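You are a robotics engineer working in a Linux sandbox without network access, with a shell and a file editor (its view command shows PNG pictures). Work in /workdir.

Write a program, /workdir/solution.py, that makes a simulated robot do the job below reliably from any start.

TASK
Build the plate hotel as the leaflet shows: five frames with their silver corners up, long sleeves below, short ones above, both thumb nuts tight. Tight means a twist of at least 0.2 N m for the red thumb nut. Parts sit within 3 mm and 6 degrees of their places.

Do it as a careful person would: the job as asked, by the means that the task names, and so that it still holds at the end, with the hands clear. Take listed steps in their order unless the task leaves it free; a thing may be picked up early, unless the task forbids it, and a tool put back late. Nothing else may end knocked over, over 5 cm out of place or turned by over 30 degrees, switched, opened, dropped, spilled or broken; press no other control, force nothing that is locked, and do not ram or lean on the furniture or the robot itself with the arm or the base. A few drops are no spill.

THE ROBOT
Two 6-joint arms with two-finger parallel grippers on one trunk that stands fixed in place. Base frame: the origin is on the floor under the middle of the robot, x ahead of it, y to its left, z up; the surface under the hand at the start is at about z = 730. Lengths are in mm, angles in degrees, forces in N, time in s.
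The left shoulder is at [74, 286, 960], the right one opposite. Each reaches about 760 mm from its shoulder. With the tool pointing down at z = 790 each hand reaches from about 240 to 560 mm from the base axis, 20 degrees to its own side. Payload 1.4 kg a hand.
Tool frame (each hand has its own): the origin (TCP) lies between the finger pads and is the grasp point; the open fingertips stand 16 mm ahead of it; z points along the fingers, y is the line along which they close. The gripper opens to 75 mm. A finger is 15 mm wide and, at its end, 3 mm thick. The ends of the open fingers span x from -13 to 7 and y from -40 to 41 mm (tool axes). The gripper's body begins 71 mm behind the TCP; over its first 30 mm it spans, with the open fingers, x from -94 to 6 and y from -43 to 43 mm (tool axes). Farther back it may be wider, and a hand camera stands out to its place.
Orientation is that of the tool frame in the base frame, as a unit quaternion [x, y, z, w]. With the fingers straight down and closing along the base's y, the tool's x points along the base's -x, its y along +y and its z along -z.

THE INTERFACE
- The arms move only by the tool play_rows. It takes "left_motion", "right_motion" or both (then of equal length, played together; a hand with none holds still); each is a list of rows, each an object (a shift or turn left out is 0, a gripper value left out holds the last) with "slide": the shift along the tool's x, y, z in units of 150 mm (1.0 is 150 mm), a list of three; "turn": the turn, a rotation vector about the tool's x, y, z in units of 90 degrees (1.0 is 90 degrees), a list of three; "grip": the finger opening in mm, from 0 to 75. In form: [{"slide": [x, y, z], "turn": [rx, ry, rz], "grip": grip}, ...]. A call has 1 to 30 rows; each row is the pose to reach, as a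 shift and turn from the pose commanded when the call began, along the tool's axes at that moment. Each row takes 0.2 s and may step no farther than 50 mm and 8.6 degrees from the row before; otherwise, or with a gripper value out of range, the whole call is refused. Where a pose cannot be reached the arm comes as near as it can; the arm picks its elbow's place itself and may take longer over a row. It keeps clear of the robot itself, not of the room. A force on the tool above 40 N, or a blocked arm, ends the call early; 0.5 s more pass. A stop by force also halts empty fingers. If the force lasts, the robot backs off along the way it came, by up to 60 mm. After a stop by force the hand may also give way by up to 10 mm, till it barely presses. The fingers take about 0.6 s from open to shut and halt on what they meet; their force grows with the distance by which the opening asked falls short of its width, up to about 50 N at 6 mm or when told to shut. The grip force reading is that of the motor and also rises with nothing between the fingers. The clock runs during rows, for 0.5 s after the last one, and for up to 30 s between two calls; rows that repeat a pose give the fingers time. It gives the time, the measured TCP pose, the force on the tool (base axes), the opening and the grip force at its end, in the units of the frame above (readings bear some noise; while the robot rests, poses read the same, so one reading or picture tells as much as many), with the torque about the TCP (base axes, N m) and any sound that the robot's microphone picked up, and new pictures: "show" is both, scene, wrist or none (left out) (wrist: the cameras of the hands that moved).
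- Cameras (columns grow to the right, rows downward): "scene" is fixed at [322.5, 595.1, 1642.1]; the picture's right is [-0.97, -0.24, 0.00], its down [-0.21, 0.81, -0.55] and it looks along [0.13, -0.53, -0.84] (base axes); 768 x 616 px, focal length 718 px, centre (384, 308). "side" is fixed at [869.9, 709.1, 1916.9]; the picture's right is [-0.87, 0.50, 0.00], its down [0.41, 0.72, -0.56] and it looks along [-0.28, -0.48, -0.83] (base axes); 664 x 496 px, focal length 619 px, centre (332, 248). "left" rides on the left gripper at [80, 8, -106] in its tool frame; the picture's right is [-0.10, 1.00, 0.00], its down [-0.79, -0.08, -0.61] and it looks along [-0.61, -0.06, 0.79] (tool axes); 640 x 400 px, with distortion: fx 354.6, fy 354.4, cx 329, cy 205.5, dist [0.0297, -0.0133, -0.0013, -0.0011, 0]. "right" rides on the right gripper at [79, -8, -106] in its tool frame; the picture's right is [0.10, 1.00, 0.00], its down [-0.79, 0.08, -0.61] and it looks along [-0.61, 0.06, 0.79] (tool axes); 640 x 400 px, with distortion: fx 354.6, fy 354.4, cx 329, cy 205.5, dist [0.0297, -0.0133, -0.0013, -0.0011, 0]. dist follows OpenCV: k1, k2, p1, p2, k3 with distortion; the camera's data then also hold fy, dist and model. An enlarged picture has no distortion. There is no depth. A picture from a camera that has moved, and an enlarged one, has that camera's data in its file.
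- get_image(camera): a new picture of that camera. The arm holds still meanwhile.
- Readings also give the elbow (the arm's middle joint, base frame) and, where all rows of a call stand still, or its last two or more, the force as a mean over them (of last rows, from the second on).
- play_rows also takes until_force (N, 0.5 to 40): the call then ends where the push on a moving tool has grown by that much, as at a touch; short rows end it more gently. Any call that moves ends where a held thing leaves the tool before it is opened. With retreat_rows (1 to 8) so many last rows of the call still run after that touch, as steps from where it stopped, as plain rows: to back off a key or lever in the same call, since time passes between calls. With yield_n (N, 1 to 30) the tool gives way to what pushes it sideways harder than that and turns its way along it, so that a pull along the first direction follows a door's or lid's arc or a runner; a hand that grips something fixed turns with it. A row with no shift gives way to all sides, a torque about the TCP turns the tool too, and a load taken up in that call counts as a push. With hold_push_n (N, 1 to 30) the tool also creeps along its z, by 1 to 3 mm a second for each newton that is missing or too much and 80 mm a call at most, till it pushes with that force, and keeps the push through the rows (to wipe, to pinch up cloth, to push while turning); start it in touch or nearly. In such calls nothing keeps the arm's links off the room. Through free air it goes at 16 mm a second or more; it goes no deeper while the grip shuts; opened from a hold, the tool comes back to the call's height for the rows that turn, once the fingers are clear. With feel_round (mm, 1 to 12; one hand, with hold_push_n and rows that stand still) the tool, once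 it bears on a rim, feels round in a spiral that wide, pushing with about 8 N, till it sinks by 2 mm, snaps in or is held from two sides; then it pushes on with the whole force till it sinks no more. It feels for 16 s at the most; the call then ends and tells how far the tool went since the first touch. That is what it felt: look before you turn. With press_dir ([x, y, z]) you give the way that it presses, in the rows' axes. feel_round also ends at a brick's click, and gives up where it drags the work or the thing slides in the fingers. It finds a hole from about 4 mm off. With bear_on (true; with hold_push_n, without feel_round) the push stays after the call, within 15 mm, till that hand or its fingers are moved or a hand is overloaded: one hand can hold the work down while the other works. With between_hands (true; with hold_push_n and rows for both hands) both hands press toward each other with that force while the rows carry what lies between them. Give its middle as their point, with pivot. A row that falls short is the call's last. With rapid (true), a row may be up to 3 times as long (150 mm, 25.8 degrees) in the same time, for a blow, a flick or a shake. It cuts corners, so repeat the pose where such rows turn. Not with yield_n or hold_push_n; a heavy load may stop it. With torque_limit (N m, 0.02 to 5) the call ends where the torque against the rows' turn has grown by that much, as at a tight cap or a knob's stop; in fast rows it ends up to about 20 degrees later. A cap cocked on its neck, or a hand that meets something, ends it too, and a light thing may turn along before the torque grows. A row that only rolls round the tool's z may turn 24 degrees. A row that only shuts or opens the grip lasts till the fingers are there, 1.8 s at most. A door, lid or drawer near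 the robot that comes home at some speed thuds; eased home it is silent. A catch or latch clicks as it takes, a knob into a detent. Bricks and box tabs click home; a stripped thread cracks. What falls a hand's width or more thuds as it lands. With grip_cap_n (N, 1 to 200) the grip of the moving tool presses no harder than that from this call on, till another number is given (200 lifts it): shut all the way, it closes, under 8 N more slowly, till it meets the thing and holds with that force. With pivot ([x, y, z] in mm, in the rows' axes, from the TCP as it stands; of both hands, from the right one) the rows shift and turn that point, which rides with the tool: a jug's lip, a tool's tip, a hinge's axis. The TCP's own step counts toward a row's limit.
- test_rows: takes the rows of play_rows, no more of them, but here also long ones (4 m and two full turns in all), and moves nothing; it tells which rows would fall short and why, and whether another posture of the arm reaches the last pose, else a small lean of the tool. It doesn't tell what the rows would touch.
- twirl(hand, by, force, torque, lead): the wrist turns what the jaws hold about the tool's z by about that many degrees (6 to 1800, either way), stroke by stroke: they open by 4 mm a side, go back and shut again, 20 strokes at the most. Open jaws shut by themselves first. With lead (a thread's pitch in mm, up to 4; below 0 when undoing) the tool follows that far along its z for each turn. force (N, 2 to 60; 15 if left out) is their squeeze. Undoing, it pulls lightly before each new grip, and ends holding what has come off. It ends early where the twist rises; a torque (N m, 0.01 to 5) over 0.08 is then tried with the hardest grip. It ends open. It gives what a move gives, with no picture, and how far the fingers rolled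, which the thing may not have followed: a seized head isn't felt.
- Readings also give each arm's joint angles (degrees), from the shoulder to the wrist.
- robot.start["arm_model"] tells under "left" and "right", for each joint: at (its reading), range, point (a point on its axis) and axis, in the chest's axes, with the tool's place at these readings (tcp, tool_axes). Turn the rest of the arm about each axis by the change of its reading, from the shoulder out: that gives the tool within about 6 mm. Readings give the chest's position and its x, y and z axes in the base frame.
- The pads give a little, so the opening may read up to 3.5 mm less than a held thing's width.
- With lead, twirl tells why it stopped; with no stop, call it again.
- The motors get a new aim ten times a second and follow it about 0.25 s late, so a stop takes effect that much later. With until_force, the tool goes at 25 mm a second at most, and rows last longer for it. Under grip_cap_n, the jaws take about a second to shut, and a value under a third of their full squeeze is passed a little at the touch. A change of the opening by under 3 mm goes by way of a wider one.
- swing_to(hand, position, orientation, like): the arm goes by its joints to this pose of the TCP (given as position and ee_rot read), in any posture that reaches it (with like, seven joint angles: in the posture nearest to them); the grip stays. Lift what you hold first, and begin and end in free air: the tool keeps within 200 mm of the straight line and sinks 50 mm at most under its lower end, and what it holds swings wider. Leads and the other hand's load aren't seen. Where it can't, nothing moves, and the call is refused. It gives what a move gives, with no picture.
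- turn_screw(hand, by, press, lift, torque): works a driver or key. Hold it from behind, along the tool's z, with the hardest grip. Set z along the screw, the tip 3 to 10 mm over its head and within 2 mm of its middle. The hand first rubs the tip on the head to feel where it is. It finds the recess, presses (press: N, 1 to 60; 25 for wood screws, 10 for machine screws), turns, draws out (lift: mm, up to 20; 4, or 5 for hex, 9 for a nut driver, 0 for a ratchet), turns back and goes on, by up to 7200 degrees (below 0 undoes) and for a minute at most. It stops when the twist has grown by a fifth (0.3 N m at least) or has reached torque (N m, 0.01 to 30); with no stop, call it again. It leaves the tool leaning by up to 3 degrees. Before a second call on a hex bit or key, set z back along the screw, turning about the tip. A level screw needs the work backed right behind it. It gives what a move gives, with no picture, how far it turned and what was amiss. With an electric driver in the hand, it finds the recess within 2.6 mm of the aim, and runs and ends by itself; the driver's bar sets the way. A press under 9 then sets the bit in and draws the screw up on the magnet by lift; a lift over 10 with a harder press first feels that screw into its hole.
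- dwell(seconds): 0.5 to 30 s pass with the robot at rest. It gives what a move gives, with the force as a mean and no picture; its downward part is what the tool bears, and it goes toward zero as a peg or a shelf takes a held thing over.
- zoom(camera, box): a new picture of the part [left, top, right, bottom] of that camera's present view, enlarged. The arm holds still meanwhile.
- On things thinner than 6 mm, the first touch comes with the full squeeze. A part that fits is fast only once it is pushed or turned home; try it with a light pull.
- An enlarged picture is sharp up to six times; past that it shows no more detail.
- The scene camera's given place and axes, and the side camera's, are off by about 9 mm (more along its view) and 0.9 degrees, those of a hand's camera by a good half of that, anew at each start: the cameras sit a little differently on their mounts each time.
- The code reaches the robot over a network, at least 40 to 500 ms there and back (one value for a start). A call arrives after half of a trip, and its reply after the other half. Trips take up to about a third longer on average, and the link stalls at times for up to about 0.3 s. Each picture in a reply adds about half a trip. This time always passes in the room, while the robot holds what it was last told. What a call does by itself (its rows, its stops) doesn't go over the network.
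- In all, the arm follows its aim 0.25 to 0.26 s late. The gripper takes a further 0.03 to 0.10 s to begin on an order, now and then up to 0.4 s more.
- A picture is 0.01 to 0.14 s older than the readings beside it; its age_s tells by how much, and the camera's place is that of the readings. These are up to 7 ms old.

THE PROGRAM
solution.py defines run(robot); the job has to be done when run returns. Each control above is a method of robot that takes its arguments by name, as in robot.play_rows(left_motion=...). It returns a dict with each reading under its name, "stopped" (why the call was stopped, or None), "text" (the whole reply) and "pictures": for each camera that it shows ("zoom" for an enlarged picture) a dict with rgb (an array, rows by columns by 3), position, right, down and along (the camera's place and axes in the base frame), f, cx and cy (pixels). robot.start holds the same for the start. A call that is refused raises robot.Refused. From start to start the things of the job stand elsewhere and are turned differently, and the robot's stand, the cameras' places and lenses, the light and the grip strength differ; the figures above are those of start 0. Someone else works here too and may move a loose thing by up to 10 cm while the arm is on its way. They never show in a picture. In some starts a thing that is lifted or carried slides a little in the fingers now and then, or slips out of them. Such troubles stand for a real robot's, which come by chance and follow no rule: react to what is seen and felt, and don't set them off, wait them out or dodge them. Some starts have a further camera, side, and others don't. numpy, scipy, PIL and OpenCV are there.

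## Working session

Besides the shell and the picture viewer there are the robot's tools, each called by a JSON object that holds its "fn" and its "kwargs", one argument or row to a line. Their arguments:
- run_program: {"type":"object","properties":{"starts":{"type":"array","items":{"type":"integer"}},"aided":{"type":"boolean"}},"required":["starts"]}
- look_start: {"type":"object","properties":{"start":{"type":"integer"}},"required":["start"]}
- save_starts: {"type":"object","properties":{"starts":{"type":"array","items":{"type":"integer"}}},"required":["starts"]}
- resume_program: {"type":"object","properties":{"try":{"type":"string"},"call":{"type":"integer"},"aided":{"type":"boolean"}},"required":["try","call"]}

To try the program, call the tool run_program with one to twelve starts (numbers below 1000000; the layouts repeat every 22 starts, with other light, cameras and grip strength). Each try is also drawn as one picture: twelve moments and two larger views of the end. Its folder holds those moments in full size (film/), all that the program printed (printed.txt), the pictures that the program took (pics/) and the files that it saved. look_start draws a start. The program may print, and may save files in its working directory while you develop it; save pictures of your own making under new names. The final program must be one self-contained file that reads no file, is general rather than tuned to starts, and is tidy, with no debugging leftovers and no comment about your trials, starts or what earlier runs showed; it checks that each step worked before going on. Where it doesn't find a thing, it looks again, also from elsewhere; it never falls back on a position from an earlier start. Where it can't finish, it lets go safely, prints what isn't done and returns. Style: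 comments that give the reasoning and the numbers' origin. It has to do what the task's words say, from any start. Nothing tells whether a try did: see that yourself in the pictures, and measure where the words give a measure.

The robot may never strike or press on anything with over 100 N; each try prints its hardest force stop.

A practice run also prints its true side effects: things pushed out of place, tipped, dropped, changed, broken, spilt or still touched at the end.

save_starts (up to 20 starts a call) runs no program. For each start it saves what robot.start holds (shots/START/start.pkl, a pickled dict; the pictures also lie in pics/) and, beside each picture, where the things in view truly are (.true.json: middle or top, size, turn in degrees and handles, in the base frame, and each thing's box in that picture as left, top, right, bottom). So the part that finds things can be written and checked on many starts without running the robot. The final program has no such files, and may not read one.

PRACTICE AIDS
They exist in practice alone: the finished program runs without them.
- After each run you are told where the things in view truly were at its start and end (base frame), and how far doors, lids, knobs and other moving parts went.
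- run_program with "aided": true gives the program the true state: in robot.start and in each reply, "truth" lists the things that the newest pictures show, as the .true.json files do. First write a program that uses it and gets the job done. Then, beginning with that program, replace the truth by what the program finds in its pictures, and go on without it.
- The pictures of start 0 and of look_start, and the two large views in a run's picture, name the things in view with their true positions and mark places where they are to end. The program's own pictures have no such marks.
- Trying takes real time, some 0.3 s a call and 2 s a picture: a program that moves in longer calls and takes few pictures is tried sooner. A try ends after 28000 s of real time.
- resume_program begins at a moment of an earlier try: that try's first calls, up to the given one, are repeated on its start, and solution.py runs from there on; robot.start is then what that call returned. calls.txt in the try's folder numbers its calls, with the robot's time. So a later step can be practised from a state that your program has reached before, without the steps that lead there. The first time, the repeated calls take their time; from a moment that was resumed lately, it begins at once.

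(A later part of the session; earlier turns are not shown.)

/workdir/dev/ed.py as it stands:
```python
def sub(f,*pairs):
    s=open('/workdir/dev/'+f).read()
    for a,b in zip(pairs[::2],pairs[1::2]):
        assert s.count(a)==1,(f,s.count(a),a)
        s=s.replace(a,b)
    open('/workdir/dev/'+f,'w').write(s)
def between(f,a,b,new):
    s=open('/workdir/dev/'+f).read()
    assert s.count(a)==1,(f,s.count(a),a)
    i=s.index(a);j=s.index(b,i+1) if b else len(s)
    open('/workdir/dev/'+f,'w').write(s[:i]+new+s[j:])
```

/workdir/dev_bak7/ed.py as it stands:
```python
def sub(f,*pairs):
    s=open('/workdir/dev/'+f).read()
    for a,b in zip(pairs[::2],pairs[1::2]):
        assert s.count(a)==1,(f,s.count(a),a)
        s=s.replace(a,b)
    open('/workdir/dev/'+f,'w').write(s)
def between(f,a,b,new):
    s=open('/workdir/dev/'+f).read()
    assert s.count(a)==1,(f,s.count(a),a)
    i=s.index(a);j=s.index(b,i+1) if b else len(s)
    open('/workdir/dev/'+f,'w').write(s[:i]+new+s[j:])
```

```bash
cat /tmp/e.py
```

```text
import sys;sys.path.insert(0,'/workdir/dev')
from ed import *
# hue evidence
sub('m3.py','''    def bend(self, u):''','''    def patches(self, colour):
        """Where the picture has a colour; its median counts as white."""
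        if (colour,) not in self.mixes:
            rgb = self.mix('steel') + 10
            r, g, b = np.log(rgb / np.median(rgb[::4, ::4], (0, 1))).transpose(2, 0, 1)
            self.mixes[colour,] = np.uint8({'blue': (b - r > .35) & (b - g > .17), 'red': (r - g > .35) & (g - b < .3),
                                            'yellow': (g - b > .27) & (r - g < .7 * (g - b)) & (r - g > .03)}[colour])
        return self.mixes[colour,]

    def bend(self, u):''')
between('m3.py','''    """Convex outlines of the patches of a colour; the''','''    return [np.float32(cv2.convexHull''','''    """Convex outlines of the patches of a colour."""
    patches = cv2.findContours(view.patches(colour), cv2.RETR_EXTERNAL, cv2.CHAIN_APPROX_NONE)[0]
''')
between('m3.py','''            # Black before black shows no edge''','''

class RodFit''','''            # Before black, a part may show no sharp edge.  A black one is then given the benefit of the doubt,
            # a coloured one if its colour ends about there.
            image = view.patches(shape.colour) if isinstance(shape, Barrel) else view.mix(shape.colour)
            inner, outer = (sample(image, trace.uv + k * (1.5 + 2 * grain) * trace.normal) for k in BOTH)
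            mute = inner > outer if isinstance(shape, Barrel) else (shape.colour == 'dark') & (
                np.maximum(inner, outer) < .65 * np.median(inner[met]) + .35 * np.median(outer[met]))
            self.good = met.sum() / (len(met) - .75 * (mute & ~met).sum())
''')
# trim, sink, jiggle
sub('m4.py','''weights=(1, 1, .4)):''','''weights):''',
'''        Each joint that moves errs by about 0.15 degrees, so the fewest and lightest joints do it."""''',
'''        Each joint that moves errs, the elbow most, so the fewest and lightest joints do it."""''',
'''np.where(np.sign(step) == arm.way, .14, .2) * DEG''','''JUDDER * np.where(np.sign(step) == arm.way, 1, 1.3)''',
'''            # A joint that stuck gets the last step on top.''','''            # A joint that stuck gets the last step on top, or at least its judder.''',
'''            owed = step * (abs(''','''            owed = np.sign(step) * np.maximum(abs(step), JUDDER) * (abs(''')
sub('m2.py','''# The link trails its motor by this play.
LASH = np.array([.16, .03, .03, .03, .04, .04]) * DEG
''','''# The link trails its motor by the play LASH.  Sticking and slipping make a short step err by JUDDER.
LASH, JUDDER = np.array([[.16, .03, .03, .03, .04, .04], [.15, .22, .45, .2, .15, .15]]) * DEG
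''')
between('m4.py','    def sink(self','    def view_of','''    def sink(self, side, depth):
        """Lower a hand by its shoulder alone: at the height of the rod tips that is straight down."""
        places, axes = chain(side, self.arms[side].q)[1:]
        self.nudge(side, depth * np.eye(6)[1] / -np.cross(axes[1], self.world.where(side)[:3, 3] - places[1])[2])

    def jiggle(self, side, point):
        """Press a point of the tool down with 4 N while a side force of 2.5 N circles, to shake a hole down its chamfer.

        That is half of what would tip the base.  The elbow is left to stick; the other joints are led past their friction."""
        arm = self.arms[side]
        T, places, axes = chain(side, arm.q)
        bend = lambda force: (np.cross(apply(T, point) - places, force) * axes).sum(1) / 1000 / STIFFNESS
        pressing = arm.q + arm.lead(arm.q) + bend(-4 * UP) + arm.friction(arm.q) * np.eye(6)[1]
        asides = [bend(2.5 * turn[:, 0]) for turn in about(2, np.arange(9) * 45 * DEG)]
        arm.way, arm.moved = np.zeros(6), np.zeros(6, bool)
        self.send({side: [pressing + aside + np.sign(aside) * arm.friction(arm.q) * [1, 0, 0, 1, 1, 1] for aside in asides] + [pressing]})

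''')
between('m7.py','''        world.loosen(base, .7, 0, .3)
        view = self.check_hold''','''    def thread(self''','''        # A rod is thin and may be mistaken for the gap beside it, so what is stacked right under it goes first.
        cues = [base] + list(dict.fromkeys(p for s in SIGN for p in world.threaded(s)[-1:]))
        rod = lambda s: world.see_rod(view, base, world.end(s), max(world.top(s), ROD_TOP - 70)).taken
        world.loosen(base, .7, 0, .3)
        view = self.check_hold(side, width)
        for cue in cues:
            world.see(view, cue, .7)
        rod(side)
        show(self, view, 'rod')  # DEV
        view = self.look(other)
        for cue in cues + [part]:
            world.see(view, cue, .7)
        show(self, view, 'obs')  # DEV
        view = self.zoom(other, points, 15)
        seen, rods = world.see(view, part).taken, [rod(s) for s in served]
        show(self, view, 'zoom')  # DEV
        return seen and any(rods)

    def drop_on(self, side, holes, tips):
        """Lower the held part so that its holes take the rods' tips.  Tells whether they did."""
        world, part = self.world, self.world.held(side)
        off = lambda: apply(world.where(part), holes) - tips
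        # A part that has missed stops on a tip, or 3 mm lower on the thread's shoulder.  A nut drops only 5 mm in all.
        wanted, enough = (4, 2.7) if part.kind == 'nut' else (6.5, 6)
        self.sink(side, off()[:, 2].max() + (7 if part.kind == 'nut' else 11))
        for hole in np.resize(holes, (2 * len(holes), 3)):
            say('   sank', off().ravel(), self.arms[side].lag() / DEG)  # DEV
            if off()[:, 2].max() > -wanted:
                self.jiggle(side, apply(inv(world.where(side)) @ world.where(part), hole))
        say('  sunk', off().ravel(), self.arms[side].lag() / DEG)  # DEV
        return off()[:, 2].max() < -enough and norm(off()[:, :2]).max() < 7

''')
between('m7.py','''        over_tip = lambda''','''    def find_on_rod''','''        tips = lambda: apply(world.seat(kind, side, ROD_TOP, azimuth), holes)
        points = np.concatenate([tips() + h * UP for h in (-30, -10, 8)] + [
            apply(world.seat(kind, side, ROD_TOP + 7, azimuth), part.shape.marks)])

        def lined_up():
            """Measure and trim in turn.  The chamfers catch a rod from 2.5 mm off; half of that is left for the measuring."""
            for _ in range(4):
                if not self.measure_at_rod(side, grasp.width, points):
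                    return False
                before = apply(world.where(part), holes)
                left = self.trim(side, at(ROD_TOP + 7), apply(inv(held()), holes), .8, 4, (1, 1, .2))
                say('  left', left, 'moved', norm(apply(world.where(part), holes) - before).max())  # DEV
                if left < 1.3 and norm(apply(world.where(part), holes) - before).max() < 6:
                    break
            return left < 2.5

        self.travel(side, ik(side, at(ROD_TOP + 24))[0])
        for _ in range(4):
            self.travel(other, world.viewpoint(other, points, ik(side, at(ROD_TOP + 7))[0]), grip=75)
            self.go(side, at(ROD_TOP + 8), 8)
            if lined_up() and self.drop_on(side, holes, tips()):
                break
            self.rise(side, 18 + (tips() - apply(world.where(part), holes))[:, 2].max(), 8)
            self.take_charge(side)
            world.distrust(other)
        else:
            raise Mishap('the %s does not go on its rod' % NAMES[kind])
        opening, grip, seat = grasp.width + 14, held(), world.top(side)
        if kind == 'nut':
            # A first turn, with a light push, starts the thread, so that the nut can't wobble when it is let go.
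            turned = np.clip(world.stroke(side, grip)[1], azimuth - 60 * DEG, azimuth)
            self.park(other)
            self.shut([side], grasp.width, 20)
            self.turn(side, grip, BITE - 2, azimuth, turned, free=False)
            self.let_go(side, opening, world.seat(kind, side, BITE), (.4, 1.5, .2, .3), world.base())
            self.turn(side, grip, BITE, turned, azimuth)
            return self.rise(side, 25, 15)
        foot = world.depth(side, grip, kind, azimuth, opening)
        self.go(side, at(foot), 12, free=False)
        say('  down to', foot, 'seat', seat, world.where(part)[2, 3] - TABLE, self.arms[side].strain() / DEG)  # DEV
        self.let_go(side, opening, world.seat(kind, side, seat), (.4, .3, .2, .3), world.base())
        self.go(side, world.seat(kind, side, ROD_TOP + 12, azimuth) @ grip, 20, free=False)
        if self.find_on_rod(part, side, seat) is None:
            raise Mishap('the %s is not seen on its seat' % NAMES[kind])

''')
between('m7.py','''    def screw(self''','''    # -- the whole''','''    def screw(self, nut, side):
        """Turn a nut down stroke by stroke, till the twist on it is high enough.

        twirl would need the tool upright over the rod, which is out of reach."""
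        world, seat, width = self.world, self.world.top(side) - nut.shape.height, 2 * nut.shape.radius
        held = max((holding((0, 0, 13.5), 0, tilt * DEG) for tilt in (30, 38, 22, 46)),
                   key=lambda held: round(np.ptp(world.stroke(side, held)), 3))
        first, last = world.stroke(side, held)
        if first - last < 30 * DEG:
            raise Mishap('the %s hand has no room to turn its nut' % side)
        here = middle = (first + last) / 2
        foot = max(world.where(nut)[2, 3] - TABLE, seat)
        say('screw', side, first / DEG, last / DEG, foot, np.arccos(-held[2, 2]) / DEG)  # DEV
        hover = lambda: self.travel(side, ik(side, world.seat('nut', side, foot + 28, middle) @ held)[0], grip=width + 15)
        self.park(OTHER[side])
        hover()
        world.loosen(world.base(), 1, 0, .5)
        view = self.look(side)
        self.survey(side, view)
        if not world.see(view, nut).taken:
            if self.find_on_rod(nut, side, foot) is None:
                raise Mishap('the thumb nut is not on its rod')
            self.park(OTHER[side])
            hover()
        show(self, view, 'nut')  # DEV
        foot = max(world.where(nut)[2, 3] - TABLE, seat)
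        self.go(side, world.seat('nut', side, foot, middle) @ held, 10)

        def swing(azimuth, **options):
            nonlocal here
            self.turn(side, held, foot, here, azimuth, **options)
            here = azimuth
            return self.reply[side + '_wrist_torque'][2]

        def stroke(azimuths, squeeze, limit):
            """Grip, turn piece by piece till the twist passes the limit, and let go.  Gives the twist; None if the pads slid."""
            nonlocal foot
            swing(azimuths[0])
            if not self.shut([side], width, squeeze):
                raise Mishap('the fingers missed the thumb nut')
            axis = lambda: (world.where(side) @ inv(held))[:2, 3]
            gripped = axis()
            for azimuth in azimuths[1:]:
                twist = swing(azimuth, free=False) - zero
                # Pads that slide round a fast nut roll the hand aside, and off the nut after some 10 mm.
                slid = norm(axis() - gripped) > 5.5
                say('  turned', foot, azimuth / DEG, self.arms[side].opening, self.reply[side + '_gripper_force'], axis() - gripped, untwist(inv(world.seat('nut', side, foot, here)) @ world.where(side) @ inv(held))[:3], 'twist', twist, zero, nut_truth(self, side) if len(azimuths) > 2 else '')  # DEV
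                if twist > limit or slid:
                    break
            # The pads give and creep, so the nut follows only nine tenths of a stroke.
            foot = max(foot - .9 * THREAD * (azimuths[0] - here) / (2 * np.pi), seat)
            world.put(nut, world.seat('nut', side, foot), (.3, 1, 0, .3), world.base())
            self.grip([side], width + 15)
            return None if slid and twist < limit else twist

        # The joints' friction shows in the torque that is read, so a stroke with open fingers gives its zero.
        short = middle + np.linspace(15, -15, 4) * DEG
        zero = np.mean([swing(azimuth) for azimuth in short][1:])
        # Long strokes with a light grip run the nut down; within two turns of the seat they feel for it every 28 degrees.
        for _ in range(int(3 * np.pi * (foot + 1 - seat) / THREAD / (first - last))):
            near = foot < seat + 2 * THREAD
            twist = stroke(np.linspace(first, last, 2 + near * int((first - last) / (28 * DEG))), 20, TIGHT / 2)
            if near and (twist is None or twist > TIGHT / 2):
                break
        # Short firm ones tighten it.  The pads slip at 0.012 N m for each newton, so the thread can't be stripped.
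        twists = [0]
        while min(twists[-2:]) < TIGHT:
            if len(twists) > 15:
                raise Mishap('the thumb nut does not get tight')
            twists.append(stroke(short, 38 + len(twists), TIGHT) or 0)
        swing(middle)
        self.rise(side, 30, 15)
        found = self.find_on_rod(nut, side, seat)
        if found is None or found > seat + 2.5:
            raise Mishap('the thumb nut is not seen down on the frame')
        self.tight.add(side)

''')
sub('m7.py','''self.trim(side, T, [PAD], 1.2, 3, (.8, .8, 1))''','''self.trim(side, T, [PAD], 1.2, 3, (.8, .8, .8))''')
sub('dbg.py','''def as_module''','''def nut_truth(job,side):
    if not TRUTH or not os.path.exists('/workdir/dev/nuttruth'): return ''
    r=job.robot.get_image(camera=side);t=[t for t in r.get('truth') or [] if 'nut' in t['name'] and t['centre'][2]>900]
    return [(x['centre'][2],x['yaw']) for x in t]
def my_start(): return os.getcwd().split('start')[-1].split('_')[0]
def as_module''',
'''pickle.load(open(open('/workdir/dev/resume.txt').read().strip(),'rb'));vars(job).update(d)''',
'''pickle.load(open(dict(l.split() for l in open('/workdir/dev/resume.txt'))[my_start()],'rb'));vars(job).update(d)
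    job.note(job.reply);NOW[0]=job.reply['t']''',
'''    if os.path.exists('/workdir/dev/hook.py'): exec(open('/workdir/dev/hook.py').read(),globals());hook(job)''',
'''    f='/workdir/dev/hook_%s.py'%my_start()
    if os.path.exists(f): exec(open(f).read(),globals());hook(job)''')
sub('dry.py',"foot<202.1)]}","foot<202.1)]}","    def nudge(s","    def jiggle(s,*a): pass\n    def nudge(s")
```

```bash
cd /workdir; cat dev/m1.py dev/m2.py
```

```text
from contextlib import contextmanager
from functools import lru_cache
from itertools import product

import cv2
import numpy as np
from scipy.spatial.transform import Rotation

DEG = np.pi / 180
UP = np.array([0., 0., 1.])
TABLE = 730.


# ---------------------------------------------------------------- poses

def rot(v):
    return cv2.Rodrigues(np.asarray(v, float))[0]


def about(axis, angle):
    """Rotation matrices about a coordinate axis, for any array of angles."""
    c, s = np.cos(angle), np.sin(angle)
    R = np.zeros(np.shape(angle) + (3, 3))
    i, j = (axis + 1) % 3, (axis + 2) % 3
    R[..., axis, axis] = 1
    R[..., i, i] = R[..., j, j] = c
    R[..., j, i], R[..., i, j] = s, -s
    return R


def pose(p=(0, 0, 0), R=np.eye(3)):
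    p = np.asarray(p, float)
    T = np.zeros(np.broadcast_shapes(p.shape[:-1], R.shape[:-2]) + (4, 4))
    T[..., :3, :3], T[..., :3, 3], T[..., 3, 3] = R, p, 1
    return T


def flat(x, y, yaw=0., z=TABLE):
    return pose([x, y, z], about(2, yaw))


def inv(T):
    R = np.swapaxes(T[..., :3, :3], -1, -2)
    return pose(-(R @ T[..., :3, 3:])[..., 0], R)


def apply(T, X):
    return np.asarray(X, float) @ T[:3, :3].T + T[:3, 3]


def twist(x):
    return pose(x[:3], rot(x[3:]))


def untwist(T):
    return np.r_[T[:3, 3], Rotation.from_matrix(T[:3, :3]).as_rotvec()]


def shifted(T, d):
    return pose(d) @ T


def yaw_of(T):
    return np.arctan2(T[1, 0], T[0, 0])


def wrap(a, period=2 * np.pi):
    return (a + period / 2) % period - period / 2


def norm(v):
    return np.linalg.norm(v, axis=-1)


def blend(A, B, n):
    """n poses on the straight way from A (left out) to B."""
    d = untwist(inv(A) @ B)
    return np.array([A @ twist(d * k / n) for k in range(1, n + 1)])


def tool(p, azimuth, tilt, roll=0.):
    """Tool pose at p that points `tilt` off straight down, toward `azimuth`."""
    return pose(p, about(2, azimuth) @ about(1, -tilt) @ np.diag([-1., 1, -1]) @ about(2, roll))


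# ---------------------------------------------------------------- arms

# Link lengths as robot.start["arm_model"] gives them.  The joints are counted alike on both
# arms here, from the posture with the upper arm upright and forearm and hand level.
SIGN = {'left': 1, 'right': -1}
SHOULDER, UPPER, FOREARM, WRIST, HAND = 20., 264., np.array([245.1, 0, 60.1]), 74., np.array([44., 0, 166.4])
LINK_TO_TOOL = np.array([[0, 0, 1], [0, 1, 0], [-1, 0, 0.]])
LOW, HIGH = np.array([-140, -88, -88, -88, -88, -118]) * DEG, np.array([140, 118, 85, 88, 88, 118]) * DEG


def root(side):
    return np.array([60., 300. * SIGN[side], 960.])


def chain(side, q):
    """Tool pose, and the place and axis of each joint, for any array of joint angles."""
    R0 = about(2, q[..., 0])
    R1 = R0 @ about(1, q[..., 1])
    R2 = R1 @ about(1, q[..., 2])
    R3 = R2 @ about(1, q[..., 3])
    R = R3 @ about(2, -q[..., 4]) @ about(0, q[..., 5]) @ LINK_TO_TOOL
    shoulder = root(side) + SHOULDER * R0[..., 0]
    elbow = shoulder + UPPER * R1[..., 2]
    knuckle = elbow + R2 @ FOREARM
    wrist = knuckle + WRIST * R3[..., 0]
    places = np.stack([0 * wrist + root(side), shoulder, elbow, knuckle, wrist, wrist], -2)
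    axes = np.stack([R0[..., 2], R0[..., 1], R0[..., 1], R0[..., 1], -R3[..., 2], R[..., 2]], -2)
    return pose(wrist + R @ HAND, R), places, axes


def fk(side, q):
    return chain(side, q)[0]


def ik(side, T):
    """Joint angles for any array of tool poses, and the room (mm) left at full stretch."""
    w = T[..., :3, 3] - T[..., :3, :3] @ HAND - root(side)
    q0 = np.arctan2(w[..., 1], w[..., 0])
    M = about(2, -q0) @ T[..., :3, :3] @ LINK_TO_TOOL.T
    pitch = np.arctan2(-M[..., 2, 0], M[..., 0, 0])
    r = np.hypot(w[..., 0], w[..., 1]) - SHOULDER - WRIST * np.cos(pitch)
    z = w[..., 2] + WRIST * np.sin(pitch)
    d, fore = np.hypot(r, z), norm(FOREARM)
    q1 = np.arctan2(r, z) - np.arccos(np.clip((d * d + UPPER ** 2 - fore ** 2) / (2 * d * UPPER), -1, 1))
    q2 = np.arccos(np.clip((d * d - UPPER ** 2 - fore ** 2) / (2 * UPPER * fore), -1, 1))
    q2 = q2 - np.arctan2(FOREARM[0], FOREARM[2])
    q = [q0, q1, q2, pitch - q1 - q2, -np.arcsin(np.clip(M[..., 1, 0], -1, 1)), np.arctan2(-M[..., 1, 2], M[..., 1, 1])]
    return np.stack(q, -1), UPPER + fore - d


# The joints act like springs behind dry friction.  A load bends each by torque / STIFFNESS (N m per rad);
# it rests short of its command by FRICTION, and by what the share GEAR_LOSS of its torque would bend it.
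STIFFNESS = np.array([80., 80., 80., 10., 10., 10.])
FRICTION, GEAR_LOSS = np.repeat([.27, .57], 3) * DEG, np.repeat([.155, .06], 3)
# The link trails its motor by this play.
LASH = np.array([.16, .03, .03, .03, .04, .04]) * DEG


# A load is a force (N, in the room's axes) on a point of the tool.
NO_LOAD, GRAVITY = (np.zeros(3), np.zeros(3)), -9.81 * UP


class Arm:
    """One arm's readings and command.  Knowing the command lets each joint be led past its friction."""

    def __init__(self, side, reply):
        self.side, self.load = side, NO_LOAD
        self.read(reply)
        self.command, self.astray = self.q, True
        self.way, self.moved = np.zeros(6), np.zeros(6, bool)
        self.play, self.passed = np.zeros(6), self.q

    def read(self, reply):
        side = self.side
        self.read_pose = pose(reply[side + '_position'], Rotation.from_quat(reply[side + '_ee_rot']).as_matrix())
        self.q, self.opening = ik(side, self.read_pose)[0], reply[side + '_opening']

    def pass_to(self, q):
        """Keep track of how far each joint's play is taken up, from -1 to 1, as it goes on to q without turning back."""
        self.play, self.passed = np.clip(self.play + (q - self.passed) / LASH.max(), -1, 1), q

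    def torques(self, q, own=True):
        """The torque on each joint (N m), from the load and from rough masses of the links."""
        T, places, axes = chain(self.side, q)
        forces = [(self.load[0], apply(T, self.load[1]), 6)]
        if own:
            forces += [(m * GRAVITY, places[i:i + 2].mean(0), i + 1) for i, m in ((1, 1.2), (2, 1.), (3, .45), (4, .4))]
            forces += [(.65 * GRAVITY, apply(T, [-40, 0, -85]), 6)]
        return sum((np.cross(p - places, F) * axes).sum(1) * (np.arange(6) < n) for F, p, n in forces) / 1000

    def lead(self, q):
        """The command, less q, at which no joint is pulled either way."""
        return -self.torques(q, own=False) / STIFFNESS

    def friction(self, q):
        return FRICTION + GEAR_LOSS * abs(self.torques(q)) / STIFFNESS

    def lag(self):
        return self.command - self.q - self.lead(self.q)

    def strain(self):
        """How much farther than by friction the joints that have just moved stay behind."""
        return (self.lag() - self.way * self.friction(self.q)) * self.moved

    def commands(self, path):
        """Commands that take the links along a path; a joint that needn't move keeps its own."""
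        at, own, out = self.q - LASH * self.play, self.q + self.lag(), []
        self.moved = np.zeros(6, bool)
        for q in path:
            way = np.sign(q - at)
            go = abs(q - at) > np.where(way == self.way, .03, .2) * DEG
            self.pass_to(np.where(go & self.moved & (way != self.way), at + LASH * self.way, self.passed))
            self.way, at, self.moved = np.where(go, way, self.way), np.where(go, q, at), self.moved | go
            out.append(self.lead(q) + np.where(self.moved, at + self.way * (self.friction(q) + LASH), own))
        return out


def rows_for(side, start, commands, grip):
    first = inv(fk(side, start))
    rows = [untwist(first @ fk(side, c)) for c in commands]
    return [dict(slide=(d[:3] / 150).tolist(), turn=(d[3:] / (90 * DEG)).tolist(), **grip) for d in rows]


def subdivided(tracks, starts):
    """Add commands to tracks of equal length till no row steps farther than allowed."""
    out = {side: [starts[side]] for side in tracks}
    for step in zip(*tracks.values()):
        gaps = [untwist(inv(fk(side, out[side][-1])) @ fk(side, c)) for side, c in zip(tracks, step)]
        n = int(max(max(norm(d[:3]) / 47, norm(d[3:]) / (8.2 * DEG)) for d in gaps)) + 1
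        for side, c in zip(tracks, step):
            out[side] += list(np.linspace(out[side][-1], c, n + 1)[1:])
    return {side: track[1:] for side, track in out.items()}
```

```bash
cd /workdir; sed -n 1,300p dev/m3.py
```

```text
# ---------------------------------------------------------------- shapes

def corners(x0, x1, y0, y1, z0, z1):
    return np.array([(x, y, z) for x in (x0, x1) for y in (y0, y1) for z in (z0, z1)], float)


def prism(radius, z0, z1, x=0.):
    a = np.arange(12) * np.pi / 6
    return np.array([(x + radius * np.cos(b), radius * np.sin(b), z) for b in a for z in (z0, z1)])


def box_distance(X, box):
    return norm(np.maximum(np.maximum(box[..., 0] - X, X - box[..., 1]), 0))


def crossing(eye, X, boxes):
    """Where each ray from the eye through a point enters each box, as a share of the way; inf if it misses."""
    t = (boxes - eye[:, None]) / (X - eye + 1e-9)[:, None, :, None]
    enters, leaves = t.min(3).max(2), t.max(3).min(2)
    return np.where((enters < leaves) & (leaves > 0), enters, np.inf)


def contour(X, A, B, eye):
    """Which edge points, between faces of normals A and B, lie on the outline seen from the eye.

    Gives them with their tangents, turned so that the outside is to the same hand for all."""
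    ray = X - eye
    a, b = (A * ray).sum(1), (B * ray).sum(1)
    along = np.cross(A, B) * np.sign(a)[:, None]
    top = (A[:, 2] > .9) & (a < 0) | (B[:, 2] > .9) & (b < 0)
    return a * b < 0, along, top


def flanks(eye, x, radius, heights):
    """Outline of the side of an upright cylinder at (x, 0)."""
    spread = np.arccos(min(1., radius / np.hypot(eye[0] - x, eye[1])))
    sides = np.repeat([-1, 1], len(heights))
    a = np.arctan2(eye[1], eye[0] - x) + sides * spread
    X = np.c_[x + radius * np.cos(a), radius * np.sin(a), np.tile(heights, 2)]
    return X, -sides[:, None] * UP, sides != 0


class Slab:
    """A part made of boxes.  The `trim` boxes are of steel: they hide outline but have none."""

    def __init__(self, colour, boxes, trim, margin):
        self.colour, self.height = colour, boxes[0][5]
        self.boxes = np.sort(np.reshape(boxes + trim, (-1, 3, 2)), 2).astype(float)
        self.bounds = np.stack([self.boxes[..., 0].min(0), self.boxes[..., 1].max(0)], -1)
        self.hulls = [corners(*b) for b in boxes + trim]
        self.trim = np.arange(len(self.boxes)) >= len(boxes)
        edges = []
        for box in self.boxes[~self.trim]:
            for k in np.flatnonzero(np.ptp(box, axis=1) >= 15):
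                i, j = (k + 1) % 3, (k + 2) % 3
                for t in np.linspace(box[k, 0] + margin, box[k, 1] - margin, int(np.ptp(box[k]) / 4)):
                    for a, b in np.ndindex(2, 2):
                        e = np.zeros((3, 3))
                        e[0, [k, i, j]], e[1, i], e[2, j] = (t, box[i, a], box[j, b]), 2 * a - 1, 2 * b - 1
                        edges.append(e)
        self.edges = np.transpose(edges, (1, 0, 2))
        self.skin = self.edges[0][::7]
        self.marks = self.skin[::len(self.skin) // 8]

    def distance(self, X):
        return box_distance(X[..., None, :], self.boxes).min(-1)

    def outline(self, eye):
        seen, along, top = contour(*self.edges, eye)
        X, along, top = self.edges[0][seen], along[seen], top[seen]
        out = np.cross(along, X - eye)
        out /= norm(out)[:, None]
        beside, beyond, within = (np.isfinite(crossing(eye, X + k * out, self.boxes)) for k in (.3, 2, -1.5))
        free = ~(beside | beyond | within & self.trim).any(1)
        return X[free], along[free], top[free]


class Barrel:
    """A turned part that stands on its origin, as tiers of (radius, foot, top), the widest first."""

    def __init__(self, colour, *tiers):
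        self.colour, self.tiers, (self.radius, _, self.height) = colour, tiers, tiers[0]
        self.hulls = [prism(*tier) for tier in tiers]
        self.bounds = np.array([[-self.radius, self.radius]] * 2 + [[0, self.height]])
        self.boxes, self.skin = self.bounds[None] * [[.9], [.9], [1]], np.concatenate(self.hulls)[::3]
        self.marks = self.skin[::len(self.skin) // 8]

    def distance(self, X):
        return np.hypot(np.maximum(norm(X[..., :2]) - self.radius, 0), box_distance(X[..., 2:], self.bounds[2:]))

    def outline(self, eye):
        ring, pieces = about(2, np.arange(36) * 10 * DEG)[:, :, 0], []
        for tier in self.tiers:
            radius, foot, top = tier
            X = np.r_[ring * radius + foot * UP, ring * radius + top * UP]
            seen, *rim = contour(X, np.r_[ring, ring], np.repeat([-UP, UP], 36, 0), eye)
            sides = flanks(eye, 0, radius, np.arange(foot + 2, top - 1, 2.))
            piece = [np.r_[a[seen], b] for a, b in zip([X] + rim, sides)]
            for other in set(self.tiers) - {tier}:
                ray = piece[0] - eye
                nearest = -(ray[:, :2] @ eye[:2]) / (ray[:, :2] ** 2).sum(1)
                t = np.clip(nearest, *np.sort((np.array(other[1:])[:, None] - eye[2]) / ray[:, 2], 0))
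                piece = [a[norm(eye[:2] + t[:, None] * ray[:, :2]) > other[0] + .3] for a in piece]
            pieces.append(piece)
        return [np.concatenate(a) for a in zip(*pieces)]


class Rod:
    """The bare length of one of the base's rods."""

    def __init__(self, x, foot):
        self.x, self.heights = x, np.arange(ROD_TOP - 3, foot + 1, -1.)

    def outline(self, eye):
        return flanks(eye, self.x, ROD_RADIUS, self.heights)


class Fingers:
    """The fingers at an opening: their outline in the hand's own camera, in the tool frame."""
    colour = 'dark'
    # Straight stretches of one finger's outline, y counted from its pad.
    LINES = np.array([[(5.1, 3.3, 13), (5.1, 6.8, -6.3)], [(5.1, 8.9, -13.8), (5.4, 22.2, -46.2)],
                      [(-49.7, 2.1, -32.2), (-13, -.12, 9)], [(-4.3, -.2, 15.7), (1.4, .2, 17)],
                      [(4.2, 1.2, 17.3), (4.5, 1.7, 17.3)]])

    def __init__(self, opening):
        self.opening = opening

    def outline(self, eye):
        X = np.concatenate([np.linspace(a, b, n) for (a, b), n in zip(self.LINES, (10, 16, 16, 4, 2))])
        along = np.repeat(self.LINES[:, 1] - self.LINES[:, 0], (10, 16, 16, 4, 2), 0)
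        X, along = X + [0, self.opening / 2, 0], along / norm(along)[:, None]
        return np.r_[X, X * [1, -1, 1]], np.r_[along, along * [-1, 1, -1]], np.ones(2 * len(X), bool)


def hand_hulls(side, opening):
    """Convex pieces of a hand in its tool frame: fingers, body, wrist, camera stalk, camera."""
    levels = [corners(-9, 6, 0, 3, 17, 17), corners(-31, 6, 0, 7.7, -10, -10),
              corners(-68, 6, 1, 25, -52, -52), corners(-88, 6, 1, 25, -71, -71)]
    finger = [np.r_[a[::2], b[::2]] + [0, opening / 2, 0] for a, b in zip(levels, levels[1:])]
    y = 9 * SIGN[side]
    return finger + [h * [1, -1, 1] for h in finger] + [
        corners(-6, 6, -45, 45, -71, -55), corners(-94, 6, -45, 45, -101, -71), prism(36, -200, -101, -44),
        corners(-10, 85, y - 7, y + 7, -129, -115), corners(75, 108, y - 15, y + 15, -139, -105)]


# Sizes of the kit in mm, as measured in close pictures.  The rods and a frame's holes are SPAN
# to either side of the middle.  The white peg plate is fixed to the table and no part of the job.
SPAN, ROD_RADIUS, ROD_TOP = 84., 4., 214.
BOTH = (-1, 1)
SILVER_CORNERS = [b for s in BOTH for u in BOTH for b in ((54 * s, 68 * s, 44 * u, 47 * u, 12, 18),
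                                                          (65 * s, 68 * s, 33 * u, 47 * u, 12, 18))]
SHAPES = {
    'base': Slab('dark', [(-102, 102, -52, 52, 0, 14)],
                 [(s * SPAN - 4, s * SPAN + 4, -4, 4, 14, ROD_TOP) for s in BOTH], 8),
    'frame': Slab('dark', [b for s in BOTH for b in ((-68, 68, 31 * s, 47 * s, 6, 12), (52 * s, 68 * s, -47, 47, 6, 12),
                                                     (68 * s, 99 * s, -15.5, 15.5, 0, 12))], SILVER_CORNERS, 3.5),
    'plate': Slab('white', [(-99, 99, -44, 44, 5.8, 6)],
                  [(x - 3, x + 3, 23 * s, 29 * s, 6, 16) for x in (-81, -27, 27, 81) for s in BOTH], 8),
    'long': Barrel('blue', (9., 0., 40.)), 'short': Barrel('yellow', (9., 0., 24.)),
    'nut': Barrel('red', (13.6, 5., 16.), (8.25, 0., 5.))}
# The robot's own trunk, a table-like plate behind the work.
TRUNK = np.array([[-100., 175.], [-430., 430.], [810., 895.]])


# ---------------------------------------------------------------- pictures

# Mixes of red, green and blue in which a part of the named colour is darker than all around it.
MIXES = {'dark': (1 / 3, 1 / 3, 1 / 3), 'white': (-.6, -.6, -.6), 'blue': (1, 0, -.55), 'yellow': (-.32, -.32, 1),
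         'red': (-.55, 1, 0), 'steel': np.eye(3)}


def sample(image, uv):
    """The image at any array of pixel places."""
    shape = uv.shape[:-1]
    rows = np.resize(uv.astype(np.float32), (int(np.prod(shape)) // 1024 + 1, 1024, 2))
    values = cv2.remap(image, rows, None, cv2.INTER_LINEAR, borderMode=cv2.BORDER_REPLICATE)
    return values.reshape((-1,) + image.shape[2:])[:int(np.prod(shape))].reshape(shape + image.shape[2:])


class View:
    def __init__(self, camera, picture):
        self.camera, self.rgb, self.dist = camera, picture['rgb'], picture.get('dist')
        self.f = np.array([picture['f'], picture.get('fy', picture['f'])])
        self.c = np.array([picture['cx'], picture['cy']]) - .5
        self.size = np.array(self.rgb.shape[1::-1])
        axes = np.array([picture['right'], picture['down'], picture['along']]).T
        self.given = pose(picture['position'], Rotation.from_matrix(axes).as_matrix())
        self.mixes = {}

    def mix(self, colour):
        if colour not in self.mixes:
            self.mixes[colour] = cv2.GaussianBlur(np.float32(self.rgb) @ np.float32(MIXES[colour]), (0, 0), .7)
        return self.mixes[colour]

    def patches(self, colour):
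        """Where the picture has a colour; its median counts as white."""
        if (colour,) not in self.mixes:
            rgb = self.mix('steel') + 10
            r, g, b = np.log(rgb / np.median(rgb[::4, ::4], (0, 1))).transpose(2, 0, 1)
            self.mixes[colour,] = np.uint8({'blue': (b - r > .35) & (b - g > .17), 'red': (r - g > .35) & (g - b < .3),
                                            'yellow': (g - b > .27) & (r - g < .7 * (g - b)) & (r - g > .03)}[colour])
        return self.mixes[colour,]

    def bend(self, u):
        if self.dist is None:
            return u
        k1, k2, p1, p2, _ = self.dist
        x, y = u[..., 0], u[..., 1]
        r = np.minimum(x * x + y * y, 2)
        g = 1 + k1 * r + k2 * r * r
        return np.stack([x * g + 2 * p1 * x * y + p2 * (r + 2 * x * x),
                         y * g + p1 * (r + 2 * y * y) + 2 * p2 * x * y], -1)

    def px(self, X):
        """Pixels of points in the camera's frame."""
        return self.bend(X[..., :2] / np.maximum(X[..., 2:], 5)) * self.f + self.c

    def ray(self, uv):
        u = (np.asarray(uv, float) - self.c) / self.f
        return np.append(2 * u - self.bend(u), 1)

    def inside(self, uv, border=4):
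        return ((uv > border) & (uv < self.size - border)).all(-1)

    def grain(self, T):
        """How many pixels an edge of a part at T is unsure by: half a pixel of blur, 0.08 mm of shape."""
        return .5 + .08 * self.f[0] / norm(T[:3, 3])

    def depths(self, hulls):
        """Rough depth picture of convex pieces given in the camera's frame, each grown by two pixels."""
        depth = np.full(self.rgb.shape[:2], np.inf, np.float32)
        for hull in sorted((h for h in hulls if h[:, 2].max() > 20), key=lambda h: -h[:, 2].mean()):
            # What reaches behind the camera is cut off just before it.
            a, b = hull[hull[:, 2] > 20, None], hull[hull[:, 2] <= 20]
            hull = np.r_[a[:, 0], (a + (b - a) * (a[..., 2:] - 20) / (a - b)[..., 2:]).reshape(-1, 3)]
            outline = cv2.convexHull(np.clip(self.px(hull), -3e4, 3e4).round().astype(np.int32))
            cv2.fillConvexPoly(depth, outline, float(hull[:, 2].min()))
        return cv2.erode(depth, np.ones((5, 5), np.uint8))


class Trace:
    """The visible outline of a shape at pose T in the camera's frame, and how it moves with T."""

    def __init__(self, view, shape, T, hidden):
        X, along, top = shape.outline(inv(T)[:3, 3])
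        Y = apply(T, X)
        uv = view.px(Y)
        keep = view.inside(uv) & (Y[:, 2] > 20)
        keep[keep] = ~hidden(Y[keep])
        self.share, self.X, self.uv, self.top = keep.sum() / max(1, len(keep)), X[keep], uv[keep], top[keep]
        d = view.px(apply(T, self.X + .2 * along[keep])) - self.uv
        self.normal = d[:, ::-1] * [1, -1] / (norm(d)[:, None] + 1e-9)
        steps = np.diag([.1] * 3 + [1e-3] * 3)
        self.flow = np.stack([(view.px(apply(T @ twist(e), self.X)) - self.uv) / e.sum() for e in steps], -1)
        self.J = np.einsum('nk,nkj->nj', self.normal, self.flow)


def rough_fit(view, shape, trace, S):
    """Grid search along the three ways in which the outline is least sure; S is the pose's covariance."""
    L = np.linalg.cholesky(S)
    pick = np.linspace(0, len(trace.X) - 1, min(len(trace.X), 90)).astype(int)
    flow = trace.flow[pick] @ L
    power, modes = np.linalg.eigh(np.einsum('nki,nkj->ij', flow, flow) / len(pick))
    sigma, modes = np.sqrt(power[-3:]), modes[:, -3:]
    if sigma[-1] < 1.5:
        return np.zeros(6), 4.
    step = max(2., sigma[-1] / 6)
    axes = [np.arange(-n, n + 1) * step / s for s, n in zip(sigma, 3.2 * sigma // step)]
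    grid = np.stack(np.meshgrid(*axes), -1).reshape(-1, 3)
    grid = grid[norm(grid) < 3.3]
    image = view.mix(shape.colour)
    image = np.log(image + 30) if shape.colour == 'dark' else image / 60
    slope = np.dstack(np.gradient(cv2.GaussianBlur(image, (0, 0), .8 * step))[::-1]) * step
    found = sample(slope, trace.uv[pick] + np.einsum('nkj,gj->gnk', flow @ modes, grid))
    score = np.clip((found * trace.normal[pick]).sum(-1), -.1, .2).mean(1) - .001 * norm(grid) ** 2
    return L @ modes @ grid[score.argmax()], 2.5 * step


def edge_offsets(view, shape, trace, reach, shaded):
    """How far outward of each outline point the picture's edge lies, and its strength."""
    s = np.arange(-reach - 1, reach + 1.01, .5)
    level = sample(view.mix(shape.colour), trace.uv[:, None] + s[:, None] * trace.normal[:, None])
    merit = slope = level[:, 2:] - level[:, :-2]
    if shape.colour == 'dark':
        # Where a part meets the table its shadow smears the edge outward; the relative slope is truer.
        slope = np.where(shaded[:, None], slope * 80 / (10 + level[:, 1:-1]), slope)
        merit = slope / (30 + level[:, :-2])
    i = (merit * np.exp(-.5 * (s[1:-1] / (reach + 1)) ** 2))[:, 1:-1].argmax(1) + 1
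    row = np.arange(len(i))
    for _ in range(2):
        i = np.clip(i + (slope[row, i + 1] > slope[row, i]) - (slope[row, i - 1] > slope[row, i]), 1, len(s) - 4)
    a, b, c = slope[row, i - 1], slope[row, i], slope[row, i + 1]
    return s[1:-1][i] + .5 * np.clip(.5 * (a - c) / np.minimum(a - 2 * b + c, -1e-3), -1, 1), b


class Fit:
    """A shape fitted to a picture's edges, from pose T with covariance S.
```

```bash
cd /workdir; sed -n 300,570p dev/m3.py
```

```text
    """A shape fitted to a picture's edges, from pose T with covariance S.

    It holds the pose found, the information H and pull g that the edges alone give about it,
    the share of the outline that is in sight, and how much of that met an edge (good)."""

    def __init__(self, view, shape, T, S, hidden, resting):
        trace = Trace(view, shape, T, hidden)
        self.good, self.share = 0., trace.share
        if len(trace.X) < 12:
            return
        jump, reach = rough_fit(view, shape, trace, S)
        self.T, bloom, grain = T @ twist(jump), 0., view.grain(T)
        # The last unknown is by how many pixels blur and glare shift all edges outward.
        prior = np.diag([0.] * 6 + [1 / .3 ** 2])
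        prior[:6, :6] = np.linalg.inv(S)
        for reach in np.geomspace(reach, 2.5 * grain + 1, 5):
            trace = Trace(view, shape, self.T, hidden)
            if len(trace.X) < 12:
                return
            shaded = ~trace.top & resting
            offset, strength = edge_offsets(view, shape, trace, reach, shaded)
            J, step = np.c_[trace.J, np.ones(len(offset))], np.zeros(7)
            trust = (strength > 4) * np.where(shaded, .15, 1) / grain ** 2
            away = np.r_[untwist(inv(T) @ self.T), bloom]
            for width in (.4, .25, .18):
                miss = offset - bloom - J @ step
                w = trust / (1 + (miss / (reach * width)) ** 2)
                H = J.T @ (w[:, None] * J)
                step = np.linalg.solve(H + prior, J.T @ (w * (offset - bloom)) - prior @ away)
            miss = offset - bloom - J @ step
            self.T, bloom = self.T @ twist(step[:6]), bloom + step[6]
        # Neighbouring edge points err alike, so four count as one.
        self.H = (H[:6, :6] - np.outer(H[6, :6], H[6, :6]) / (H[6, 6] + prior[6, 6])) / 4
        self.g = J[:, :6].T @ (w * miss) / 4
        met = (strength > 4) & (abs(miss) < 1.6 * grain)
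        self.met, self.trace = met, trace  # DEV
        if met.sum() >= 12:
            # Black before black shows no edge, and so speaks neither for nor against the fit.
            inner, outer = (sample(view.mix(shape.colour), trace.uv + k * (1.5 + 2 * grain) * trace.normal) for k in BOTH)
            mute = np.maximum(inner, outer) < .65 * np.median(inner[met]) + .35 * np.median(outer[met])
            self.good = met.sum() / (len(met) - .75 * (mute & ~met).sum() * (shape.colour == 'dark'))


class RodFit:
    """The like for a rod.  Steel may be lighter or darker than what lies behind it, so the rod is
    found as the straight line along which short pieces show two sharp edges, its width apart."""

    def __init__(self, view, shape, T, S, hidden, resting):
        trace = Trace(view, shape, T, hidden)
        self.good, self.share, self.T = 0., trace.share, T
        if len(trace.X) < 12:
            return
        side = np.sign(trace.normal @ trace.normal[0])
        J, z = trace.J * side[:, None], trace.X[:, 2]
        reach = 3.5 * np.sqrt(np.einsum('ni,ij,nj->n', J, S, J).max()) + 2
        s = np.arange(-reach, reach, .25)
        level = sample(view.mix('steel'), trace.uv[:, None] + s[:, None] * (trace.normal * side[:, None])[:, None])
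        slope, piece = np.gradient(level, .25, axis=1), (ROD_TOP - 3 - z) // 8
        pieces = [[(piece == k) & (side == u) for u in BOTH] for k in np.unique(piece)]
        pieces = [p for p in pieces if min(map(np.sum, p)) >= 4]
        if not pieces:
            return
        edges = np.sqrt([[norm(slope[m].mean(0)) for m in p] for p in pieces])
        rows = np.array([J[a | b].mean(0) for a, b in pieces])
        # The line may slant only as far as the rod's lean is in doubt.
        slant = 3 * np.sqrt((rows[-1] - rows[0]) @ S @ (rows[-1] - rows[0])) + .01
        t = np.array([z[a | b].mean() for a, b in pieces])
        t = (t - t.mean()) / max(np.ptp(t), 1)
        lines = s[:, None, None] + np.linspace(-slant, slant, 21)[:, None] * t
        met = np.array([[np.interp(lines[..., k], s, e, 0, 0) for e in pair] for k, pair in enumerate(edges)])
        score = np.minimum(met, 5).mean((0, 1)) + .2 * met.mean((0, 1)) - .4 * (s[:, None] / reach) ** 2
        i, j = np.unravel_index(score.argmax(), score.shape)
        rival = score[abs(s - s[i]) > 3 * view.grain(T) + 1].max(initial=0)
        self.good = (met[..., i, j].min(1) > 1.5).mean() * (score[i, j] > 1.12 * rival)
        w = 1 / view.grain(T) ** 2 * min(1, 4 / len(rows))
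        self.H, self.g = w * rows.T @ rows, w * rows.T @ lines[i, j]
        trace.uv = trace.uv + np.interp(-z, -np.array([z[a | b].mean() for a, b in pieces]), lines[i, j])[:, None] * trace.normal * side[:, None]; self.trace, self.met, self.rod = trace, np.ones(len(z), bool), (score[i, j], rival, lines[i, j])  # DEV


# ---------------------------------------------------------------- what is where

class Part:
    """A thing on the table.  Its pose is `rest` with the filter's twist, relative to its holder:
    a hand's side, the base that it is stacked on, or None for the room."""

    def __init__(self, kind):
        self.kind, self.shape, self.votes = kind, SHAPES.get(kind), 1
        self.rest, self.holder = np.eye(4), None


def adjoint(T):
    """Turns a twist in the frame T into one in the outer frame."""
    R = T[:3, :3]
    return np.block([[R, np.cross(T[:3, 3], R.T).T], [0 * R, R]])


# No fit is trusted beyond FLOOR.  STRAY is what the arm model misses at a joint, SAG how far a link bends per N m.
FLOOR = np.array([.12] * 3 + [.06 * DEG] * 3)
STRAY = np.array([.08, .08, .1, .12, .12, .12]) * DEG
SAG = np.array([0, 0, .5]) * DEG


class Belief:
    """One Kalman filter over the errors of arms and cameras and the poses of all parts."""

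    def __init__(self, arms):
        self.arms, self.parts, self.slots = arms, [], {}
        self.x, self.P = np.zeros(0), np.zeros((0, 0))
        self.mounts, self.faded = {}, {}
        # The cameras' errors are those that the robot's description names.
        for camera in ('scene', 'side'):
            self.renew(camera, [7, 7, 15] + [.7 * DEG] * 3)
        for side in SIGN:
            self.renew(side, [3.5, 3.5, 7] + [.5 * DEG] * 3)
            self.renew((side, 'zero'), [1.5 * DEG] * 6)
            self.renew((side, 'sag'), [.15 * DEG, .25 * DEG, .4 * DEG])
            self.renew((side, 'lash'), [.04 * DEG] * 6)
            self.renew((side, 'stray'), STRAY)

    def renew(self, key, sigma):
        """Start a block of the state afresh, at zero with these standard deviations."""
        if key not in self.slots:
            self.slots[key] = np.arange(len(sigma)) + len(self.x)
            self.x, self.P = np.pad(self.x, (0, len(sigma))), np.pad(self.P, (0, len(sigma)))
        i = self.slots[key]
        self.x[i], self.P[i], self.P[:, i] = 0, 0, 0
        self.P[i, i] = np.square(sigma)

    def doubt(self, part, across, up=0., yaw=0., tilt=0.):
        """Covariance in the part's own axes of a pose that is unsure by so many mm and degrees."""
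        R = np.kron(np.eye(2), self.where(part)[:3, :3])
        return R.T @ np.diag(np.square([across, across, up, tilt * DEG, tilt * DEG, yaw * DEG])) @ R

    def loosen(self, part, *doubt):
        self.P[np.ix_(self.slots[part], self.slots[part])] += self.doubt(part, *doubt)

    def put(self, part, T, doubt, holder=None):
        part.rest, part.holder = inv(self.where(holder)) @ T, holder
        self.renew(part, np.zeros(6))
        self.loosen(part, *doubt)
        if part not in self.parts:
            self.parts.append(part)

    def forget(self, part):
        self.parts = [p for p in self.parts if p is not part]

    def loose(self, *kinds):
        return [p for p in self.parts if p.holder is None and p.kind in kinds]

    def fade(self, side):
        """Let what the arm model misses fade as the posture changes."""
        q, i = self.arms[side].q, self.slots[side, 'stray']
        keep = np.exp(-norm(q - self.faded.get(side, q)) / (30 * DEG))
        self.faded[side] = q
        self.x[i] *= keep
        self.P[i] *= keep
        self.P[:, i] *= keep
        self.P[i, i] += (1 - keep ** 2) * STRAY ** 2

    def slack(self, side, q):
        """True joint angles less the read ones, apart from the play."""
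        zero, sag, stray = (self.x[self.slots[side, k]] for k in ('zero', 'sag', 'stray'))
        return zero + stray + np.r_[0, SAG + sag, 0, 0] * self.arms[side].torques(q)

    def joints(self, side):
        arm = self.arms[side]
        return arm.q + self.slack(side, arm.q) + (self.x[self.slots[side, 'lash']] - LASH) * arm.play

    def where(self, thing):
        """True pose of a part, of a hand (given by its side) or of the camera that took a view."""
        if thing is None:
            return np.eye(4)
        if thing in SIGN:
            return fk(thing, self.joints(thing))
        if isinstance(thing, View):
            given = self.where(thing.camera) @ self.mounts[thing.camera] if thing.camera in SIGN else thing.given
            return given @ twist(self.x[self.slots[thing.camera]])
        own = twist(self.x[self.slots[thing]]) if thing in self.slots else np.eye(4)
        return self.where(thing.holder) @ thing.rest @ own

    def sway(self, thing):
        """How that pose moves with the state, as twists in the room."""
        J = np.zeros((6, len(self.x)))
        if thing in SIGN:
            arm = self.arms[thing]
            places, axes = chain(thing, self.joints(thing))[1:]
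            screws = np.c_[np.cross(places, axes), axes].T
            J[:, self.slots[thing, 'zero']] = J[:, self.slots[thing, 'stray']] = screws
            J[:, self.slots[thing, 'lash']] = screws * arm.play
            J[:, self.slots[thing, 'sag']] = (screws * arm.torques(arm.q))[:, 1:4]
        elif isinstance(thing, View):
            J = self.sway(thing.camera if thing.camera in SIGN else None)
            J[:, self.slots[thing.camera]] = adjoint(self.where(thing))
        elif thing is not None:
            J = self.sway(thing.holder)
            if thing in self.slots:
                J[:, self.slots[thing]] = adjoint(self.where(thing))
        return J

    def relation(self, view, part):
        """A part's pose in a view's camera, and how it moves with the state."""
        T = self.where(part)
        return inv(self.where(view)) @ T, adjoint(inv(T)) @ (self.sway(part) - self.sway(view))

    def depths(self, view, parts):
        """Depth picture of these parts and of the robot."""
        hulls = [apply(T, h) for p in parts for T in [self.where(p)] for h in p.shape.hulls]
        hulls.append(corners(*TRUNK.ravel()))
        for side, arm in self.arms.items():
            T, joints, axes = chain(side, self.joints(side))
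            hulls += [apply(T, h) for h in hand_hulls(side, arm.opening)[:8 if side == view.camera else None]]
            if side != view.camera:
                joints[5] -= 70 * axes[4]
                hulls += [np.concatenate([p + corners(*[-36, 36] * 3) for p in joints[i:i + 2]]) for i in range(1, 5)]
        back = inv(self.where(view))
        return view.depths([apply(back, h) for h in hulls])

    def cover(self, view, but):
        """Gives a test of which points in the camera's frame are hidden by the robot or by other parts."""
        depth, eye = self.depths(view, []), self.where(view)
        others = [(inv(self.where(p)) @ eye, p.shape.boxes + [[-.7, .7], [-.7, .7], [0, 0]]) for p in self.parts if p is not but]

        def hidden(Y):
            out = depth[tuple(view.px(Y).round().astype(int).T[::-1])] < Y[:, 2]
            for T, boxes in others:
                out |= crossing(T[:3, 3], apply(T, Y), boxes).min(1) < 1 - 2 / Y[:, 2]
            return out
        return hidden

    def measure(self, view, part, shape, hidden, least, search=None):
        """Fit a shape at a part's pose; a good fit updates the state.  Gives the fit.

        `search` is the pose's covariance to search with, where that isn't the filter's."""
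        for side in {view.camera, part.holder} & set(SIGN):
            self.fade(side)
        T, J = self.relation(view, part)
        floor = (FLOOR * (6 if part.kind == 'plate' else 1)) ** 2
        S = (J @ self.P @ J.T if search is None else search) + np.diag(floor)
        fit = (RodFit if isinstance(shape, Rod) else Fit)(view, shape, T, S, hidden, part.holder not in SIGN)
        fit.taken = fit.good >= least
        FITS.append((part, fit))  # DEV
        if fit.taken:
            damp = np.linalg.inv(np.eye(6) + fit.H * floor)
            H, g, prior = damp @ fit.H, damp @ fit.g, self.x
            for _ in range(2):
                T, J = self.relation(view, part)
                gain = self.P @ J.T @ np.linalg.inv(np.eye(6) + H @ J @ self.P @ J.T)
                self.x = prior + gain @ (g - H @ (untwist(inv(fit.T) @ T) - J @ (self.x - prior)))
            self.P = self.P - gain @ (H @ J @ self.P)
            self.P = (self.P + self.P.T) / 2
        return fit

    def see(self, view, part, least=.6, search=None):
        return self.measure(view, part, part.shape, self.cover(view, part), least, search)

    def see_rod(self, view, base, end, foot):
        """Measure the rod at one end of the base, as far as it stands bare above `foot`."""
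        return self.measure(view, base, Rod(end * SPAN, foot), self.cover(view, base), .5)

    def see_fingers(self, view):
        """The fingers' shape is known, so their outline tells where the camera sits on the hand."""
        fingers = Part('fingers')
        fingers.holder = view.camera
        return self.measure(view, fingers, Fingers(self.arms[view.camera].opening), lambda Y: Y[:, 2] < 0, .6)
```

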